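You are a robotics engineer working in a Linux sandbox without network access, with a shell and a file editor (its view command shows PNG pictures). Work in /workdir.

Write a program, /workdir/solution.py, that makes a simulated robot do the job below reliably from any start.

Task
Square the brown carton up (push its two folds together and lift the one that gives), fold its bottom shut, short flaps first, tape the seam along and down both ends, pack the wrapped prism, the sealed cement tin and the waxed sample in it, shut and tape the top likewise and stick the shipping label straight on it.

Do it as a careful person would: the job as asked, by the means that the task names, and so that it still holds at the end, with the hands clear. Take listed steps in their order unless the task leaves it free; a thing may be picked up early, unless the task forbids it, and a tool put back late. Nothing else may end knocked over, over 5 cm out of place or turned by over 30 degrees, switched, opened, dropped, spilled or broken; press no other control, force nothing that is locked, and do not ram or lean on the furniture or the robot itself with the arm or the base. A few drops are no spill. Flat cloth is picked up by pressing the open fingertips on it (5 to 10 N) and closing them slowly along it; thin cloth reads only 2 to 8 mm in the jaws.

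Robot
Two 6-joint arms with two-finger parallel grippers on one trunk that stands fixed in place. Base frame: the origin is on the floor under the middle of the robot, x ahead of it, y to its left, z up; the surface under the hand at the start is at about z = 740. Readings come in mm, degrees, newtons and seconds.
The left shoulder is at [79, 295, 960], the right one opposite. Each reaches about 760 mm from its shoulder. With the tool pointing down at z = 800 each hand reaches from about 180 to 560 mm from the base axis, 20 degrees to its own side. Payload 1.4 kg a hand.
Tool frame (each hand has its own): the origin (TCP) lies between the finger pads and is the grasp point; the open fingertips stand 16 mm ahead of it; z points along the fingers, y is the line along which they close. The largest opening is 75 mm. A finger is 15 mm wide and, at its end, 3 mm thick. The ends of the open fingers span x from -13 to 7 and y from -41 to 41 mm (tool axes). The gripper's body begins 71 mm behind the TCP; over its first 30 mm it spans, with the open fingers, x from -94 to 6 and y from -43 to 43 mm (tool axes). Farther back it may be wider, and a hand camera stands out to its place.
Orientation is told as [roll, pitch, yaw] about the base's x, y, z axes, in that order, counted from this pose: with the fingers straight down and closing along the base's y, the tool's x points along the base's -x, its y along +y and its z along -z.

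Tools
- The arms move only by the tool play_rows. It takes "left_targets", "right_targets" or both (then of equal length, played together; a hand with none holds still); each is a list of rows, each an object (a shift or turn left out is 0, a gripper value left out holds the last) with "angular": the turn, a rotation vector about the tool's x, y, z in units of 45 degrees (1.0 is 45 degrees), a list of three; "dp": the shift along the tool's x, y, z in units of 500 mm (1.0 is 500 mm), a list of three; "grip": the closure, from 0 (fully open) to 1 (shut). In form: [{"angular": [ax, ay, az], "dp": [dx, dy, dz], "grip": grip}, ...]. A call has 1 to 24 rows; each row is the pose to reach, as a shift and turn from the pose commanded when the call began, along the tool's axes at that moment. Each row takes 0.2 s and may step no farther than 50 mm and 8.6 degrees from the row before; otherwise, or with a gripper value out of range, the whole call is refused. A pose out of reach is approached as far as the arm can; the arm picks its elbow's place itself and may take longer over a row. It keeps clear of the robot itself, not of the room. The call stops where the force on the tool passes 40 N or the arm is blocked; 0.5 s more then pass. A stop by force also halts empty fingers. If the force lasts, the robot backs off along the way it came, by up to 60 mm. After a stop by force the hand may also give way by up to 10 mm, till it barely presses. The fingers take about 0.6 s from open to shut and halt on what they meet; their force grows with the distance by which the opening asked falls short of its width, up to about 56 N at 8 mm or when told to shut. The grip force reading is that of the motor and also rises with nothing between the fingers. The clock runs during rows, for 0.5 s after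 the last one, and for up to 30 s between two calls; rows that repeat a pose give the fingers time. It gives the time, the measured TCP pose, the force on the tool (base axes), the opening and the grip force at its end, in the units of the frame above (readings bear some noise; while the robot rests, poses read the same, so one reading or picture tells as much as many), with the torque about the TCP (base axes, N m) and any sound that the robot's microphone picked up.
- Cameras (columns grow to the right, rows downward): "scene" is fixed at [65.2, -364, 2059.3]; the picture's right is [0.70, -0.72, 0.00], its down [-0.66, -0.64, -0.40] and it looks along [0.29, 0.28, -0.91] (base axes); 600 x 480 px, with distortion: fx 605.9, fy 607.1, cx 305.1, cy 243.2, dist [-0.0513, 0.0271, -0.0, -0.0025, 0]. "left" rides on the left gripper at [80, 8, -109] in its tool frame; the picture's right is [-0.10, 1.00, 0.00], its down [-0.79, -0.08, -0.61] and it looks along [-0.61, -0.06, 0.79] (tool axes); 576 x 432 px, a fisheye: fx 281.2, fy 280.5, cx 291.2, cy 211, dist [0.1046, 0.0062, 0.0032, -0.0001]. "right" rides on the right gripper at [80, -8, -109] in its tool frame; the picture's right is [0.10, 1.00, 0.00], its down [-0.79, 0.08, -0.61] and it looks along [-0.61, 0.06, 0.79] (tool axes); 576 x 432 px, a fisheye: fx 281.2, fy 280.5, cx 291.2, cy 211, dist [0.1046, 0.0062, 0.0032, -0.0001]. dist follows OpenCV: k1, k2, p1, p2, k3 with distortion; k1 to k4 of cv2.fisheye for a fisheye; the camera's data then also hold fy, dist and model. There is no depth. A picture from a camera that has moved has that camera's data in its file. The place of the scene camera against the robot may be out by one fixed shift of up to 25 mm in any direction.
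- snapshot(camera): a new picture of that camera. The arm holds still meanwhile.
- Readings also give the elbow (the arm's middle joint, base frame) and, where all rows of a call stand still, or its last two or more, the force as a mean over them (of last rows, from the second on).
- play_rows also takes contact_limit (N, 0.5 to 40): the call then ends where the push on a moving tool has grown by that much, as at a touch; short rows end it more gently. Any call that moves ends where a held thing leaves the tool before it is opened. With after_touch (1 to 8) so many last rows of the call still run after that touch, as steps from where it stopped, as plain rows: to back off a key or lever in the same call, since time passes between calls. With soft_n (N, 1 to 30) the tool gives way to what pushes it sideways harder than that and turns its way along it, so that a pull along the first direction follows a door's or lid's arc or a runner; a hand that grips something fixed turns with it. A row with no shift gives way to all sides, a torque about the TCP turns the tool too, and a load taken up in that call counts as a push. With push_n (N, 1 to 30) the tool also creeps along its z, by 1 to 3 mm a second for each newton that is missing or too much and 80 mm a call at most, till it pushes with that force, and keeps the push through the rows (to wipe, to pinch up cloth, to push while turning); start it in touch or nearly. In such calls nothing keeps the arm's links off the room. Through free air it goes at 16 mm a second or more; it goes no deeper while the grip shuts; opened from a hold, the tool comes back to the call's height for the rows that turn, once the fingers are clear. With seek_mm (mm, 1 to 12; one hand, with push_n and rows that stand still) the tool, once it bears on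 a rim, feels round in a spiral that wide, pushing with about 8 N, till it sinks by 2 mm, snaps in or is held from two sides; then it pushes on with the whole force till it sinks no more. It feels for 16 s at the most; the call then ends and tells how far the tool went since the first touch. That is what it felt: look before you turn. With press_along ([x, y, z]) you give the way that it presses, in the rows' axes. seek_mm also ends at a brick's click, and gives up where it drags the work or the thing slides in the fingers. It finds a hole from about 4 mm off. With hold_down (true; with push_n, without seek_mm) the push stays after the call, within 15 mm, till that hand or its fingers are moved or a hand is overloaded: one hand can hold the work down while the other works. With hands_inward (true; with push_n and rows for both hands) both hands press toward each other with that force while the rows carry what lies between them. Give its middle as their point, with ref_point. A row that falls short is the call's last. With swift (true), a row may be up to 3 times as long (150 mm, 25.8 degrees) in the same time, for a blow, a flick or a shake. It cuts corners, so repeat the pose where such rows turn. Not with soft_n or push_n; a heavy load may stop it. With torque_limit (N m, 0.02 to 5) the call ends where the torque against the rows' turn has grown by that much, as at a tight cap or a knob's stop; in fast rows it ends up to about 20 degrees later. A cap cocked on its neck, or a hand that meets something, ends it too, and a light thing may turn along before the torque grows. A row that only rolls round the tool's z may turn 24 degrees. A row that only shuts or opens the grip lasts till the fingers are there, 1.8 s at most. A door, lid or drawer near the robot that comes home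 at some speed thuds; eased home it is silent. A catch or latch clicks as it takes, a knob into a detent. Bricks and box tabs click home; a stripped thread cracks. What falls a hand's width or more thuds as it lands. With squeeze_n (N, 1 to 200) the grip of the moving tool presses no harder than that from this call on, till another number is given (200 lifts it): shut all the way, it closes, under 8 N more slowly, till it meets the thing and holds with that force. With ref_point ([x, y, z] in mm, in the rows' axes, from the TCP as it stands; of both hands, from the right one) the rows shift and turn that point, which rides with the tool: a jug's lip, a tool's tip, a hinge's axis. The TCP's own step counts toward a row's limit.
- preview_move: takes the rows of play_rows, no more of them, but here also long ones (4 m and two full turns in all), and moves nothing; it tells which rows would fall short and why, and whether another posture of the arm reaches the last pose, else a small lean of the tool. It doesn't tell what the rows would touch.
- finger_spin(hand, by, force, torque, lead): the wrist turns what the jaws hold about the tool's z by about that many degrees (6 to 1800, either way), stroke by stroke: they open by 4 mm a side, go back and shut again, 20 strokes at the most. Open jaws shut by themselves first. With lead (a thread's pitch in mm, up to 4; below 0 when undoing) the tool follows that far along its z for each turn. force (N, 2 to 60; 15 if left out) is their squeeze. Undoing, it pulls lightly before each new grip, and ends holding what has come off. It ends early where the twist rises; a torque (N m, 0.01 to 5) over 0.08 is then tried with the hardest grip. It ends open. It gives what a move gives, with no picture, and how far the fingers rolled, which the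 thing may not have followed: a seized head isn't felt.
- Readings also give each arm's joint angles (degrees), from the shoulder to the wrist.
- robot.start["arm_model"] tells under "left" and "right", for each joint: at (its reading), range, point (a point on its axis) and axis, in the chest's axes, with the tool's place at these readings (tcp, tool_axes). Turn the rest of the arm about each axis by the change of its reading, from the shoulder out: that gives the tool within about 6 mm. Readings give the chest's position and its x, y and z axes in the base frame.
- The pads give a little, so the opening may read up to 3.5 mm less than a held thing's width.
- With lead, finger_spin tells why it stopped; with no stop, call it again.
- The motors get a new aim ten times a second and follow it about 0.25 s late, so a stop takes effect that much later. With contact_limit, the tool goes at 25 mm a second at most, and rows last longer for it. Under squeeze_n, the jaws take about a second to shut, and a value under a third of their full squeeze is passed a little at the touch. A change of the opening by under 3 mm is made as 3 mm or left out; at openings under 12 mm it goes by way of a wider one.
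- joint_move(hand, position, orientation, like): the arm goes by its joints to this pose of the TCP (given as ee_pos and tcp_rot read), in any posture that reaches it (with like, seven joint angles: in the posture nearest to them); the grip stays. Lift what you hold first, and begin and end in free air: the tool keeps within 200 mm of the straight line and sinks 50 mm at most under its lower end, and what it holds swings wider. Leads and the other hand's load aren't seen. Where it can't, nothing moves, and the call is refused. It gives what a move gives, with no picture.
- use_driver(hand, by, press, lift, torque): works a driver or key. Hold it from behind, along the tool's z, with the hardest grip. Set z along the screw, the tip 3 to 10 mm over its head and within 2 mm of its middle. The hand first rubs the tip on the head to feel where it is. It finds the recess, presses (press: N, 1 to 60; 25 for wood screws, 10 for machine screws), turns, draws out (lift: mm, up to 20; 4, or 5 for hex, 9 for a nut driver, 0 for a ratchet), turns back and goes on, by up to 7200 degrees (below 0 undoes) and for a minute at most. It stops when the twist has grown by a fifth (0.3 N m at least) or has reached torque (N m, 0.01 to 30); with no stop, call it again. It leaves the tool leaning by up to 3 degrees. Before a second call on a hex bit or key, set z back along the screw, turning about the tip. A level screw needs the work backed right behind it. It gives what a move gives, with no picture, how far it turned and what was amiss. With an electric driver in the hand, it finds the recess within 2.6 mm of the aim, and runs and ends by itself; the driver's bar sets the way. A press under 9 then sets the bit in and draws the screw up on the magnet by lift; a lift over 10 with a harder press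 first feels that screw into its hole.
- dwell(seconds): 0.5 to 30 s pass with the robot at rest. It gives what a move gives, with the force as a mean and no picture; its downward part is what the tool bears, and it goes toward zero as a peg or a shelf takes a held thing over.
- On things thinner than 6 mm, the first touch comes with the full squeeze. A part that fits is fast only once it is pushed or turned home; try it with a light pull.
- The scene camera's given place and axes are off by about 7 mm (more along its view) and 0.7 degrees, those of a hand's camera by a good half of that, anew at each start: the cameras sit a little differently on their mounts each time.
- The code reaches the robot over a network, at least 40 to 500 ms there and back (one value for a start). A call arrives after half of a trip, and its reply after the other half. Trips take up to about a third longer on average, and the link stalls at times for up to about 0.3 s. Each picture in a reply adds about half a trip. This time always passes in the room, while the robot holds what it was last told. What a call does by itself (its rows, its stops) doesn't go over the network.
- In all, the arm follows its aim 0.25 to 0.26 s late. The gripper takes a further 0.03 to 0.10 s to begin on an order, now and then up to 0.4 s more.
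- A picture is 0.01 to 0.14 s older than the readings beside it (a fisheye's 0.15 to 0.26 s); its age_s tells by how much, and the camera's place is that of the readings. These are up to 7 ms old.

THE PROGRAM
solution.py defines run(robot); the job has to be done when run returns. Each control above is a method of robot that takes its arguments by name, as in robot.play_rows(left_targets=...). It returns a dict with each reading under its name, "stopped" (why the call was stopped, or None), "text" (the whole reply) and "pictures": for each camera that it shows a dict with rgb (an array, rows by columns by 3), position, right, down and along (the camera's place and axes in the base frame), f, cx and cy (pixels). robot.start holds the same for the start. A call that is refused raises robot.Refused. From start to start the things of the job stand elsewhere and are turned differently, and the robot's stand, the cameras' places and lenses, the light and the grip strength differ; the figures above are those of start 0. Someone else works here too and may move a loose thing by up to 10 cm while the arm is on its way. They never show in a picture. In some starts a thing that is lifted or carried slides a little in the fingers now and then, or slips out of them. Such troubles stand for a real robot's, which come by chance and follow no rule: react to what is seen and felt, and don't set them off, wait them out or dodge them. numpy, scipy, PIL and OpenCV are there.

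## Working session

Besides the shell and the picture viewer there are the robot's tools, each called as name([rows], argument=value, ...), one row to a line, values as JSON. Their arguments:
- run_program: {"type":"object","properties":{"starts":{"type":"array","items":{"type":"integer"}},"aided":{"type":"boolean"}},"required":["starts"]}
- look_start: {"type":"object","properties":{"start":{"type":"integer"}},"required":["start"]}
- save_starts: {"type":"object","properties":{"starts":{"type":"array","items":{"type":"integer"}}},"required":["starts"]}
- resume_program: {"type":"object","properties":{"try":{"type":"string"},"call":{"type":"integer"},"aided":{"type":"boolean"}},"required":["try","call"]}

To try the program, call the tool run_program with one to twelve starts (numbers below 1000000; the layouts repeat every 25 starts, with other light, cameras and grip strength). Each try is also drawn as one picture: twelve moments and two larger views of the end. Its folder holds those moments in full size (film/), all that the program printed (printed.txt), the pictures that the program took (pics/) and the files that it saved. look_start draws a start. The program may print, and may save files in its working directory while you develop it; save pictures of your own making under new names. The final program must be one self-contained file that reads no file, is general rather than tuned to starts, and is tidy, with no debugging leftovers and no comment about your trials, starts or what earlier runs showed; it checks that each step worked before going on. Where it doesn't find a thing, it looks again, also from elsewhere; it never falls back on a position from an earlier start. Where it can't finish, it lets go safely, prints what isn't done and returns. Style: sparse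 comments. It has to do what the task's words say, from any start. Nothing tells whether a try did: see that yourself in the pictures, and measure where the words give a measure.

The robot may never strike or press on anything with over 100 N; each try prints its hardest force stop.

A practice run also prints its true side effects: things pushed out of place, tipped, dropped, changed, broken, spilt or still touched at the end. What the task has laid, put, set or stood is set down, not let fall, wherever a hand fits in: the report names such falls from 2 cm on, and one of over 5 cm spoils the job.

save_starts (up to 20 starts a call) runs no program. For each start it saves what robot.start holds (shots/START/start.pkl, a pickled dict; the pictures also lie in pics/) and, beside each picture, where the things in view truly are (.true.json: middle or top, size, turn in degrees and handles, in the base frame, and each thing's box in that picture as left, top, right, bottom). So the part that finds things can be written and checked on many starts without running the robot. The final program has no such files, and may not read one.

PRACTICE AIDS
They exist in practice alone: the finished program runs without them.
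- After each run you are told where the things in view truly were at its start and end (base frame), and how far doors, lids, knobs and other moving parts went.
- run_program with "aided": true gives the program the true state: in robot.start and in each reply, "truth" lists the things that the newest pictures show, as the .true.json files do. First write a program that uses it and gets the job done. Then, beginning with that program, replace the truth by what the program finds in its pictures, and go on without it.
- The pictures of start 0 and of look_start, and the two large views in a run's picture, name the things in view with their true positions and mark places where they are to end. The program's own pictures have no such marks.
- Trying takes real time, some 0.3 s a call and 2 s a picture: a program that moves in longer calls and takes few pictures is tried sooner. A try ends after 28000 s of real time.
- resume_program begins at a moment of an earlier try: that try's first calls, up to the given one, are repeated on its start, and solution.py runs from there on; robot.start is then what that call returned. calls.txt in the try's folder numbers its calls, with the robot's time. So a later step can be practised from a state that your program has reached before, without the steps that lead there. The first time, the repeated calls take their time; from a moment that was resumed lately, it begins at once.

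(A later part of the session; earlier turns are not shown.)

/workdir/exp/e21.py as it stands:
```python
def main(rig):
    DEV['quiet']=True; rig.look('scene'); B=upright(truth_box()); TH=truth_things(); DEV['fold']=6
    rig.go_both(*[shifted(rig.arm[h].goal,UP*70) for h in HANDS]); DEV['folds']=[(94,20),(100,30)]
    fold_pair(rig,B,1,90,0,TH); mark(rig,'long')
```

```bash
cd /workdir && ls && wc -l src/* exp/lib.py exp/e21.py
```

```text
__pycache__
crop.py
dev.py
dry.py
exp
mk.sh
mont.py
pics
py.sh
runs
shots
show.sh
solution.py
src
start0
v
  193 src/10_geom.py
   66 src/20_cam.py
   81 src/30_space.py
  366 src/40_rig.py
   70 src/45_choice.py
  166 src/50_sight.py
  281 src/60_work.py
  158 exp/lib.py
    4 exp/e21.py
 1385 total
```

```bash
cd /workdir && cat src/10_geom.py src/20_cam.py src/30_space.py src/40_rig.py
```

```text
import functools
import math
import re

import cv2
import numpy as np
from scipy.optimize import least_squares
from scipy.spatial.transform import Rotation

HANDS = ("left", "right")
SIDE = {"left": -1.0, "right": 1.0}
TABLE = 740.0
UP = np.array([0.0, 0.0, 1.0])
DOWN_AXES = np.diag([-1.0, 1.0, -1.0])
LEVEL_AXES = np.array([[0.0, 0, 1], [0, 1, 0], [-1, 0, 0]])
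JOINT_LOW = np.array([-148.0, -88, 15, -88, 2, -118])
JOINT_HIGH = np.array([173.0, 118, 175, 88, 178, 118])
UPPER_ARM, FOREARM, FORE_BEND = 264.0, math.hypot(245, 60), math.degrees(math.atan2(60, 245))
WRIST_LINK = 74.0
TCP_FROM_WRIST = np.array([44.0, 0.0, 166.3])


def vec(*a):
    return np.array(a, float)


def unit(v):
    v = np.asarray(v, float)
    return v / np.linalg.norm(v)


def norm(v):
    return float(np.linalg.norm(v))


def limited(v, most):
    return v * min(1, most / (norm(v) + 1e-9))


def sind(a):
    return math.sin(math.radians(a))


def cosd(a):
    return math.cos(math.radians(a))


def atan2d(y, x):
    return math.degrees(math.atan2(y, x))


def wrap(a, period=360.0):
    return (a + period / 2) % period - period / 2


def rx(a):
    c, s = cosd(a), sind(a)
    return np.array([[1, 0, 0], [0, c, -s], [0, s, c]])


def ry(a):
    c, s = cosd(a), sind(a)
    return np.array([[c, 0, s], [0, 1, 0], [-s, 0, c]])


def rz(a):
    c, s = cosd(a), sind(a)
    return np.array([[c, -s, 0], [s, c, 0], [0, 0, 1]])


def rotvec(r):
    return cv2.Rodrigues(np.radians(np.asarray(r, float)))[0]


def rotlog(R):
    return Rotation.from_matrix(R).as_rotvec(degrees=True)


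def pose(p=(0, 0, 0), R=None):
    T = np.eye(4)
    T[:3, 3] = p
    if R is not None:
        T[:3, :3] = R
    return T


def inv(T):
    return pose(-T[:3, :3].T @ T[:3, 3], T[:3, :3].T)


def apply(T, pts):
    return np.asarray(pts, float) @ T[:3, :3].T + T[:3, 3]


def shifted(T, d):
    return pose(T[:3, 3] + d, T[:3, :3])


def turned(T, R, about):
    about = np.asarray(about, float)
    return pose(about + R @ (T[:3, 3] - about), R @ T[:3, :3])


def axes(z, x=None, y=None):
    """Rotation whose z is given and whose x (or y) lies nearest to the given one."""
    z = unit(z)
    if x is None:
        x = np.cross(y, z)
    x = unit(np.asarray(x, float) - z * np.dot(x, z))
    return np.column_stack([x, np.cross(z, x), z])


def place(point, R, at=(0, 0, 0)):
    """Pose with axes R that brings its own point `at` to `point`."""
    return pose(np.asarray(point, float) - R @ np.asarray(at, float), R)


def blend(A, B, t):
    R = A[:3, :3] @ rotvec(t * rotlog(A[:3, :3].T @ B[:3, :3]))
    return pose(A[:3, 3] + t * (B[:3, 3] - A[:3, 3]), R)


def gap(A, B):
    return norm(A[:3, 3] - B[:3, 3]), norm(rotlog(A[:3, :3].T @ B[:3, :3]))


def arm_base(hand):
    return vec(60, -300 * SIDE[hand], 960)


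def arm_chain(hand, q):
    """Shoulder, elbow, wrist pitch point, wrist centre and the TCP's pose."""
    s = SIDE[hand]
    Y = rz(s * q[0])
    shoulder = arm_base(hand) + Y @ vec(20, 0, 0)
    elbow = shoulder + Y @ ry(q[1]) @ vec(0, 0, UPPER_ARM)
    pitch = elbow + Y @ ry(q[1] + q[2] - 90) @ vec(245, 0, 60)
    P = Y @ ry(q[1] + q[2] + q[3] - 90)
    wrist = pitch + P[:, 0] * WRIST_LINK
    R = P @ rz(-s * (q[4] - 90)) @ rx(s * q[5]) @ LEVEL_AXES
    return shoulder, elbow, pitch, wrist, pose(wrist + R @ TCP_FROM_WRIST, R)


def fk(hand, q):
    return arm_chain(hand, q)[4]


def ik(hand, T):
    """Joint angles for a pose, and the degrees to spare at the nearest limit (below 0: out of reach)."""
    s = SIDE[hand]
    R = T[:3, :3]
    w = T[:3, 3] - R @ TCP_FROM_WRIST - arm_base(hand)
    yaw = atan2d(w[1], w[0])
    M = rz(-yaw) @ R @ LEVEL_AXES.T
    swing = math.degrees(math.asin(max(-1.0, min(1.0, M[1, 0]))))
    pitch = wrap(atan2d(-M[2, 0], M[0, 0]) - 45) + 45
    roll = atan2d(-M[1, 2], M[1, 1])
    r = math.hypot(w[0], w[1]) - 20 - WRIST_LINK * cosd(pitch)
    z = w[2] + WRIST_LINK * sind(pitch)
    d = math.hypot(r, z)
    c = (d * d - UPPER_ARM ** 2 - FOREARM ** 2) / (2 * UPPER_ARM * FOREARM)
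    bend = math.degrees(math.acos(max(-1.0, min(1.0, c))))
    lean = atan2d(r, z) - atan2d(FOREARM * sind(bend), UPPER_ARM + FOREARM * cosd(bend))
    elbow = bend + FORE_BEND
    q = vec(s * yaw, lean, elbow, pitch + 90 - lean - elbow, 90 - s * swing, s * roll)
    spare = min((q - JOINT_LOW).min(), (JOINT_HIGH - q).min())
    if c > 1:
        spare = min(spare, UPPER_ARM + FOREARM - d - 1)
    return q, spare


def read_pose(reply, hand):
    r = reply[hand + "_tcp_rot"]
    return pose(reply[hand + "_ee_pos"], rz(r[2]) @ ry(r[1]) @ rx(r[0]) @ DOWN_AXES)


def read_joints(reply, hand):
    return np.delete(np.array(reply[hand + "_joint angles"], float), 2)


def told_angles(R):
    return Rotation.from_matrix(R @ DOWN_AXES).as_euler("xyz", degrees=True)


def jacobian(hand, q):
    """Motion of the TCP (m, rad) for a radian of each joint."""
    shoulder, elbow, pitch, wrist, T = arm_chain(hand, q)
    s = SIDE[hand]
    across = rz(s * q[0])[:, 1]
    over = np.cross(wrist - pitch, across) / WRIST_LINK
    points = np.array([arm_base(hand), shoulder, elbow, pitch, wrist, wrist])
    turns = np.array([s * UP, across, across, across, -s * over, s * T[:3, 2]])
    return np.vstack([np.cross(turns, T[:3, 3] - points).T / 1000, turns.T])


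class View:
    """One picture with its camera."""

    def __init__(self, pic):
        self.rgb = np.ascontiguousarray(pic["rgb"])
        R = np.column_stack([pic["right"], pic["down"], pic["along"]])
        self.told = pose(pic["position"], Rotation.from_matrix(R).as_matrix())
        self.T = self.told.copy()
        self.f = vec(pic["f"], pic.get("fy", pic["f"]))
        self.c = vec(pic["cx"], pic["cy"])
        self.k = np.zeros(5)
        self.k[:len(pic.get("dist", []))] = pic.get("dist", [])
        self.fisheye = pic.get("model") == "fisheye"
        self.h, self.w = self.rgb.shape[:2]

    def project(self, pts, T=None):
        T = self.T if T is None else T
        p = (np.asarray(pts, float) - T[:3, 3]) @ T[:3, :3]
        x, y, z = p[..., 0], p[..., 1], p[..., 2]
        k = self.k
        if self.fisheye:
            r = np.hypot(x, y) + 1e-9
            t = np.arctan2(r, z)
            t2 = t * t
            s = t * (1 + t2 * (k[0] + t2 * (k[1] + t2 * (k[2] + t2 * k[3])))) / r
            return np.stack([x * s, y * s], -1) * self.f + self.c
        z = np.maximum(z, 1.0)
        x, y = x / z, y / z
        r2 = np.minimum(x * x + y * y, 2.0)
        s = 1 + r2 * (k[0] + r2 * (k[1] + r2 * k[4]))
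        u = x * s + 2 * k[2] * x * y + k[3] * (r2 + 2 * x * x)
        v = y * s + k[2] * (r2 + 2 * y * y) + 2 * k[3] * x * y
        return np.stack([u, v], -1) * self.f + self.c

    def rays(self, px):
        d = ((np.asarray(px, float) - self.c) / self.f).reshape(-1, 1, 2)
        if self.fisheye:
            d = d[:, 0]
            r = np.hypot(d[:, 0], d[:, 1]) + 1e-9
            t, k = r.copy(), self.k
            for _ in range(12):
                t2 = t * t
                t = 0.5 * t + 0.5 * r / (1 + t2 * (k[0] + t2 * (k[1] + t2 * (k[2] + t2 * k[3]))))
            v = np.column_stack([d * (np.sin(t) / r)[:, None], np.cos(t)])
        else:
            v = np.column_stack([cv2.undistortPoints(d, np.eye(3), self.k)[:, 0], np.ones(len(d))])
            v /= np.linalg.norm(v, axis=1)[:, None]
        return (v @ self.T[:3, :3].T).reshape(np.shape(px)[:-1] + (3,))

    def on_level(self, px, z):
        v, o = self.rays(px), self.T[:3, 3]
        return o + v * ((z - o[2]) / np.minimum(v[..., 2], -1e-3))[..., None]

    def inside(self, px, margin=0):
        px = np.asarray(px)
        return ((px[..., 0] >= margin) & (px[..., 0] <= self.w - 1 - margin)
                & (px[..., 1] >= margin) & (px[..., 1] <= self.h - 1 - margin))

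    def sample(self, px, image=None):
        px = np.asarray(px, np.float32)
        flat = px.reshape(-1, px.shape[-2], 2)
        image = self.rgb if image is None else image
        out = cv2.remap(image, flat, None, cv2.INTER_LINEAR)
        return out.reshape(px.shape[:-1] + image.shape[2:])


# Finger cross-sections in tool axes: z, x from, x to, thickness.
FINGER = [(16, -11, 5, 3), (6, -14, 7, 5), (-6, -19, 7, 9), (-20, -28, 8, 14), (-33, -41, 9, 20),
          (-45, -58, 11, 26), (-55, -80, 13, 33), (-66, -80, 14, 33)]
SHUT_FINGERS = np.array([(max(x, -14), side * thick, z) for a, b in zip(FINGER[:5], FINGER[1:]) for z, *ends, thick in np.linspace(a, b, 8)
                         for x in ends for side in (-1, 1)])
TIP = vec(-3, 0, 16)
CAMERA_AT = {h: vec(80, -8 * SIDE[h], -109) for h in HANDS}


@functools.lru_cache(maxsize=None)
def hand_balls(hand, opening):
    """Balls (x, y, z, radius) that cover a gripper, in tool axes."""
    balls = []
    for z, x0, x1, thick in FINGER:
        for side in (-1, 1):
            for x in np.linspace(x0, x1, 2 + int((x1 - x0) / 25)):
                balls.append((x, side * opening / 2, z, 0))
                balls.append((x, side * (opening / 2 + thick * (1 if x > -50 else 0.5)), z, 0))
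    balls += [(x, y, -76, 7) for x in (-87, -65, -44, -22, -1) for y in (-38, -13, 13, 38)]
    balls += [(-80, y, -95, 13) for y in (-12, 12)]
    balls += [(-44, 0, z, 31) for z in (-105, -125, -145, -166, -180)]
    balls += [(x, CAMERA_AT[hand][1], -120, 8) for x in (-5, 15, 35, 55)]
    balls.append((*(CAMERA_AT[hand] + vec(6, 0, -8)), 20))
    return np.array(balls, float)


def arm_balls(hand, q):
    """Balls that cover the wrist and the links, in the base frame."""
    shoulder, elbow, pitch, wrist, _ = arm_chain(hand, q)
    across = rz(SIDE[hand] * q[0])[:, 1]
    ahead = (wrist - pitch) / WRIST_LINK
    over = np.cross(ahead, across)
    balls = [(*(wrist + over * 45), 34), (*(wrist + over * 65), 32), (*(wrist + over * 45 - ahead * 35), 34)]
    balls += [(*(pitch + across * s), 36) for s in (-14, 14)]
    crook = elbow + ry_about(across, q[1] + q[2] - 90) @ UP * 60
    balls += [(*(crook + (pitch - crook) * t), 34) for t in np.linspace(0, 0.86, 7)]
    balls += [(*(shoulder + (elbow - shoulder) * t), 44) for t in (0.5, 0.75, 1.0)]
    return np.array(balls)


def ry_about(axis, angle):
    return rotvec(axis * angle)


class Box:
    def __init__(self, T, low, high, name=""):
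        low, high = np.asarray(low, float), np.asarray(high, float)
        self.R, self.mid, self.half = T[:3, :3], apply(T, (low + high) / 2), np.abs(high - low) / 2
        self.name = name

    def distance(self, pts):
        d = np.abs((pts - self.mid) @ self.R) - self.half
        return np.linalg.norm(np.maximum(d, 0), axis=-1) + np.minimum(d.max(-1), 0)


class Drum:
    def __init__(self, xy, radius, top, name=""):
        self.xy, self.radius, self.top, self.name = np.asarray(xy, float)[:2], radius, top, name

    def distance(self, pts):
        a = np.linalg.norm(pts[..., :2] - self.xy, axis=-1) - self.radius
        b = pts[..., 2] - self.top
        return np.hypot(np.maximum(a, 0), np.maximum(b, 0)) + np.minimum(np.maximum(a, b), 0)


class Balls:
    def __init__(self, balls, name=""):
        self.balls, self.name = balls, name

    def distance(self, pts):
        return (np.linalg.norm(pts[..., None, :] - self.balls[:, :3], axis=-1) - self.balls[:, 3]).min(-1)


def moved(T, balls):
    return np.column_stack([apply(T, balls[:, :3]), balls[:, 3]])


def room(balls, things):
    return min([float((t.distance(balls[:, :3]) - balls[:, 3]).min()) for t in things] + [999.0])


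class Trouble(Exception):
    pass


# Per joint: how far friction holds it behind its command, its droop, its play (degrees), its stiffness (N m / rad).
FRICTION = vec(0.38, 1.05, 0.95, 1.28, 1.12, 0.87)
DROOP = vec(0, 0.22, 0.2, 0.05, 0, 0)
PLAY = vec(0.17, 0.06, 0.03, 0.05, 0.08, 0.08)
STIFFNESS = vec(80, 80, 80, 10, 10, 10)
USUAL_POSTURE = vec(5, 15, 95, 70, 90, 0)
TRUNK = [Box(pose(), (-200, -400, 0), (125, 400, 900), "trunk"), Drum((-20, 0), 60, 1700, "mast")]
TABLE_TOP = Box(pose(), (0, -2000, 0), (2000, 2000, TABLE), "table")


def friction(q):
    return FRICTION + vec(0, 0.9 * sind(q[1]), 0, 0, 0, 0)


def between(A, B, mm=30.0, deg=5.0):
    d, a = gap(A, B)
    n = max(1, math.ceil(max(d / mm, a / deg)))
    return [blend(A, B, (k + 1) / n) for k in range(n)]


def through(poses, mm=30.0, deg=5.0):
    return [T for A, B in zip(poses, poses[1:]) for T in between(A, B, mm, deg)]


class Arm:
    """State of one arm. Poses are true ones; `error` (joint offsets, base, camera mount) maps readings to them."""

    def __init__(self, hand, reply):
        self.hand = hand
        self.set_error(np.zeros(18))
        self.lean = np.zeros(6)
        self.read(reply)
        self.command = self.q.copy()
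        self.aim = self.q.copy()
        self.sure = False
        self.load = None
        self.weight = None

    def set_error(self, error):
        self.error = error
        base = arm_base(self.hand)
        drift = (fk(self.hand, USUAL_POSTURE + error[:6]) - fk(self.hand, USUAL_POSTURE))[:3, 3]
        self.base = pose(base - drift + error[6:9], rotvec(error[9:12])) @ pose(-base)
        self.unbase = inv(self.base)
        self.mount = pose(error[12:15], rotvec(error[15:18]))

    def read(self, reply):
        h = self.hand
        self.told = read_pose(reply, h)
        self.q = read_joints(reply, h)
        finer = ik(h, self.told)[0]
        if np.abs(finer - self.q).max() < 0.4:
            self.q = finer
        self.force = np.array(reply.get(h + "_mean force", reply[h + "_force"]), float)
        self.moment = np.array(reply[h + "_moment"], float)
        self.opening = reply[h + "_opening"]

    def at(self, q):
        return self.base @ fk(self.hand, q + self.error[:6])

    def solve(self, T):
        q, spare = ik(self.hand, self.unbase @ T)
        q = q - self.error[:6]
        return q, min(spare if q[2] < 20 else 99, (q - JOINT_LOW).min(), (JOINT_HIGH - q).min())

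    @property
    def now(self):
        return self.at(self.q - PLAY * self.lean)

    @property
    def goal(self):
        return self.at(self.aim)

    def give(self, q):
        """How far (mm) the tool gives to a newton."""
        J = jacobian(self.hand, q)[:3]
        return 1000 * (J / STIFFNESS) @ J.T + 0.5 * np.eye(3)

    def force_for(self, shift):
        return np.linalg.solve(self.give(self.q), shift)

    def balls(self, q=None, opening=None, load=True):
        q = self.q if q is None else q
        tool = hand_balls(self.hand, round(self.opening if opening is None else opening))
        if load and self.load is not None:
            tool = np.vstack([tool, self.load])
        return np.vstack([moved(self.at(q), tool), moved(self.base, arm_balls(self.hand, q + self.error[:6]))])

    def bulk(self, q=None, opening=None):
        """A coarse cover, as an obstacle for the other arm."""
        q = self.q if q is None else q
        half = (self.opening if opening is None else opening) / 2
        fingers = np.array([(x, s * (half + y), z, r) for s in (-1, 1) for x, y, z, r in
                            ((-4, 0, 4, 13), (-10, 4, -20, 19), (-12, 12, -50, 27), (-50, 8, -55, 27))])
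        rest = self.balls(q, opening)
        return Balls(np.vstack([moved(self.at(q), fingers), rest[rest[:, 3] > 0]]), self.hand + " arm")


class Rig:
    def __init__(self, robot):
        self.robot = robot
        self.arm = {h: Arm(h, robot.start) for h in HANDS}
        self.scene_error = pose()
        self.rng = np.random.default_rng(0)

    def call(self, name, **args):
        reply = getattr(self.robot, name)(**args)
        dev_reply(self, name, reply)  # dev
        if "left_ee_pos" in reply:
            for arm in self.arm.values():
                arm.read(reply)
        return reply

    def other(self, hand):
        return self.arm["left" if hand == "right" else "right"]

    def look(self, camera):
        view = View(self.call("snapshot", camera=camera)["pictures"][camera])
        view.camera = camera
        view.joints = {h: a.q - PLAY * a.lean for h, a in self.arm.items()}
        view.openings = {h: a.opening for h, a in self.arm.items()}
        if camera in HANDS:
            view.mount = inv(self.arm[camera].told) @ view.told
        self.aim_view(view)
        dev_view(self, view)  # dev
        return view

    def aim_view(self, view):
        if view.camera in HANDS:
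            arm = self.arm[view.camera]
            view.T = arm.at(view.joints[view.camera]) @ view.mount @ arm.mount
        else:
            view.T = view.told @ self.scene_error

    def resync(self, hand):
        """Makes the commanded pose known again; needs free air."""
        arm = self.arm[hand]
        if arm.sure:
            return
        q = np.clip(arm.q, JOINT_LOW + 1, JOINT_HIGH - 1)
        T = fk(hand, q)
        try:
            self.call("joint_move", hand=hand, position=T[:3, 3].tolist(),
                      orientation=told_angles(T[:3, :3]).tolist(), like=np.insert(q, 2, 0).tolist())
        except self.robot.Refused as why:
            log("resync refused", why); DEV["n"] += 1  # dev
            return
        arm.command, arm.aim, arm.lean, arm.sure = q, arm.q.copy(), np.zeros(6), True

    def commands(self, arm, joints, pushes, lean):
        """Commands that lead the joints by their friction and by the give under load."""
        out, last = [], arm.aim
        for q, push in zip(joints, pushes):
            lean = np.clip(lean + (q - last) / 0.15, -1, 1)
            last = q
            wrench = np.zeros(6)
            wrench[:len(push)] = push
            if arm.weight is not None:
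                lift = UP * arm.weight[0]
                wrench += np.r_[lift, np.cross(fk(arm.hand, q)[:3, :3] @ arm.weight[1] / 1000, lift)]
            give = np.degrees(jacobian(arm.hand, q).T @ wrench / STIFFNESS) if wrench.any() else 0.0
            out.append((np.clip(q + lean * friction(q) - DROOP + give, JOINT_LOW + 0.5, JOINT_HIGH - 0.5), q, lean))
        return out

    def run(self, paths, grip=None, push=None, rest=1, **options):
        """Plays poses (or joint angles) for one or both hands. Returns why it stopped, or None."""
        count = max(len(p) for p in paths.values()) + rest

        def padded(items):
            return list(items) + [items[-1]] * (count - len(items))

        plans, grips = {}, {}
        for h, path in paths.items():
            arm = self.arm[h]
            joints = [np.clip(p if np.ndim(p) == 1 else arm.solve(p)[0], JOINT_LOW, JOINT_HIGH) for p in path]
            dev_reach(arm, path)  # dev
            force = (push or {}).get(h, np.zeros(3))
            plans[h] = self.commands(arm, padded(joints), padded(force if isinstance(force, list) else [force]), arm.lean)
            value = (grip or {}).get(h)
            grips[h] = padded(value if isinstance(value, list) else [value])
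        steps, last = [], {h: self.arm[h].command for h in paths}
        for k in range(count):
            gaps = [gap(fk(h, last[h]), fk(h, plans[h][k][0])) for h in paths]
            n = max(1, math.ceil(max(max(d / 46, a / 7.9) for d, a in gaps)))
            for i in range(1, n + 1):
                steps.append({h: (last[h] + (plans[h][k][0] - last[h]) * i / n, *plans[h][k][1:], grips[h][k])
                              for h in paths})
            last = {h: plans[h][k][0] for h in paths}
        size = math.ceil(len(steps) / math.ceil(len(steps) / 24))
        size = DEV.get("chunk") or size  # dev
        while steps:
            stopped, done = self.play(steps[:size], options)
            if DEV.get("chunk"): DEV["trace"](self)  # dev
            if stopped and ("left the tool" not in stopped or any(self.arm[h].load is not None for h in paths)):
                return stopped
            steps = steps[done:]
        return None

    def play(self, steps, options):
        args = {}
        for h in steps[0]:
            origin, rows = inv(fk(h, self.arm[h].command)), []
            for step in steps:
                D = origin @ fk(h, step[h][0])
                rows.append({"dp": (D[:3, 3] / 500).tolist(), "angular": (rotlog(D[:3, :3]) / 45).tolist()})
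                if step[h][3] is not None:
                    rows[-1]["grip"] = float(step[h][3])
            args[h + "_targets"] = rows
        reply = self.call("play_rows", **args, **options)
        row = re.search(r"in row (\d+)", reply["stopped"] or "")
        for h in steps[0]:
            arm = self.arm[h]
            if reply["stopped"]:
                track = [arm.command] + [step[h][0] for step in steps]
                track = [a + (b - a) * t for a, b in zip(track, track[1:]) for t in np.linspace(0, 1, 9)]
                arm.sure = "now the measured one" in reply["text"]
                arm.command = arm.q.copy() if arm.sure else min(track, key=lambda q: norm(fk(h, q)[:3, 3] - arm.told[:3, 3]))
                arm.aim, arm.lean = arm.q.copy(), np.zeros(6)
            else:
                arm.command, arm.aim, arm.lean = steps[-1][h][:3]
        dev_moved(self, list(steps[0]), reply)  # dev
        return reply["stopped"], max(1, int(row[1]) - 1) if row else len(steps)

    def go(self, hand, *poses, mm=30.0, deg=5.0, grip=None, push=None, **options):
        path = through([self.arm[hand].goal, *poses], mm, deg)
        return self.run({hand: path}, {hand: grip}, None if push is None else {hand: push}, **options)

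    def go_both(self, left, right, mm=30.0, deg=5.0, **options):
        ends = {"left": left, "right": right}
        n = max(len(between(self.arm[h].goal, ends[h], mm, deg)) for h in HANDS)
        return self.run({h: [blend(self.arm[h].goal, ends[h], (k + 1) / n) for k in range(n)] for h in HANDS}, **options)

    def follow(self, paths, push, most, rows=3):
        """Plays paths against a load, adding up to `most` newtons to the expected push where a hand falls behind."""
        extra = {h: np.zeros(3) for h in paths}
        for k in range(0, max(map(len, paths.values())), rows):
            stopped = self.run({h: path[k:k + rows] for h, path in paths.items()}, rest=0,
                               push={h: [force + extra[h] for force in push[h][k:k + rows]] for h in paths})
            if stopped:
                return stopped
            for h in paths:
                extra[h] = limited(extra[h] + 0.7 * self.arm[h].force_for((self.arm[h].goal - self.arm[h].now)[:3, 3]), most)
        return None

    def trim(self, *hands, within=3.5, tries=2):
        """Nudges the joints that friction has left off their aim."""
        for _ in range(tries):
            step = {}
            for arm in (self.arm[h] for h in hands):
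                if gap(arm.now, arm.goal)[0] > within:
                    miss, lead = arm.aim - arm.q + PLAY * arm.lean, arm.command - arm.q
                    way, off = np.sign(miss), np.abs(miss) > np.where(miss * arm.lean > 0, 0.1, 0.35)
                    command = arm.q + miss + way * np.maximum(way * lead, 0.85 * friction(arm.q) - way * DROOP)
                    step[arm.hand] = (np.where(off, command, arm.command), arm.aim, np.where(off, way, arm.lean), None)
            if not step:
                return
            self.play([step] * 2, {})

    def grip(self, hand, opening, squeeze=None, push=None):
        options = {} if squeeze is None else {"squeeze_n": squeeze}
        return self.run({hand: [self.arm[hand].aim]}, {hand: 1 - opening / 75}, push and {hand: vec(*push)}, 2, **options)

    def plan(self, hand, end, things, margin=20.0, opening=None):
        """A way for the joints from the present aim to `end` that keeps clear of the things."""
        arm = self.arm[hand]
        things = list(things) + TRUNK + [TABLE_TOP, self.other(hand).bulk()]
        ends = [arm.aim, end]

        def rooms(q):
            balls = arm.balls(q, opening)
            return np.array([room(balls, [t]) for t in things])

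        tips = [arm.at(q) for q in ends]
        slack = [np.minimum(rooms(q) - 1.5, margin) for q in ends]

        def free(q):
            T = arm.at(q)
            need = np.full(len(things), margin)
            for tip, near in zip(tips, slack):
                need = np.minimum(need, near + 0.25 * norm(T[:3, 3] - tip[:3, 3]))
            return self.unfolded(hand, q) and (rooms(q) >= need).all()

        def clear(a, b):
            n = math.ceil(reach_of(b - a) / 14)
            order = sorted(range(1, n + 1), key=lambda k: -(k & -k))
            return all(free(a + (b - a) * k / n) for k in order)

        if clear(*ends):
            return ends
        trees = [[(ends[0], None)], [(ends[1], None)]]
        low = np.maximum(np.minimum(*ends) - vec(30, 45, 40, 45, 35, 35), JOINT_LOW + 3)
        high = np.minimum(np.maximum(*ends) + vec(25, 15, 35, 35, 35, 35), JOINT_HIGH - 3)

        def grow(tree, target, limit):
            node = min(tree, key=lambda n: reach_of(n[0] - target))
            for _ in range(limit):
                far = reach_of(target - node[0])
                q = target if far < 60 else node[0] + (target - node[0]) * 60 / far
                if not clear(node[0], q):
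                    break
                node = (q, node)
                tree.append(node)
                if far < 60:
                    return node, True
            return node, False

        for turn in range(900):
            side = turn % 2
            target = self.rng.uniform(low, high)
            if turn < 8:
                T = tips[side]
                target, spare = arm.solve(shifted(T, [UP * 90, -T[:3, 2] * 90, UP * 160, UP * 70 - T[:3, 2] * 110][turn // 2]))
                if spare < 1:
                    continue
            a, _ = grow(trees[side], target, 4)
            b, met = grow(trees[1 - side], a[0], 40)
            if met:
                break
        else:
            return None
        halves = []
        for node in ((a, b) if side == 0 else (b, a)):
            halves.append([])
            while node is not None:
                halves[-1].append(node[0])
                node = node[1]
        way = halves[0][::-1] + halves[1][1:]
        for _ in range(40):
            i, j = sorted(self.rng.integers(0, len(way), 2))
            if j > i + 1 and clear(way[i], way[j]):
                way[i + 1:j] = []
        return way

    @staticmethod
    def unfolded(hand, q):
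        """Whether the hand and its camera stay clear of their own arm."""
        shoulder, elbow, pitch, _, T = arm_chain(hand, q)
        links = np.array([a + (b - a) * t for a, b in ((shoulder - UP * 60, elbow), (elbow, pitch)) for t in (0, 0.2, 0.4, 0.6, 0.8)])
        ends = apply(T, [CAMERA_AT[hand], TIP])
        return np.linalg.norm(links[:, None] - ends, axis=-1).min() > 105

    def travel(self, hand, target, things, margin=20.0, opening=None, speed=1.0, rest=1):
        arm = self.arm[hand]
        end = target if np.ndim(target) == 1 else arm.solve(target)[0]
        widest = max(arm.opening, opening or 0)
        way = self.plan(hand, end, things, margin, widest) or self.plan(hand, end, things, margin / 3, widest)
        if way is None:
            raise Trouble(f"no free way for the {hand} hand")
        path = []
        for a, b in zip(way, way[1:]):
            d, turn = np.sum([gap(fk(hand, a + (b - a) * t), fk(hand, a + (b - a) * (t + 0.25))) for t in (0, 0.25, 0.5, 0.75)], 0)
            n = max(1, math.ceil(max(d / 40, turn / 7, np.abs(b - a).max() / 8) / speed))
            path += [a + (b - a) * (k + 1) / n for k in range(n)] + [b]
        grip = None if opening is None else {hand: 1 - opening / 75}
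        return self.run({hand: path[:-1]}, grip, rest=rest)


def reach_of(dq):
    """Roughly how far (mm) a change of the joints moves the hand."""
    return norm(dq * vec(9, 9, 7, 4.5, 3.3, 2.2))
```

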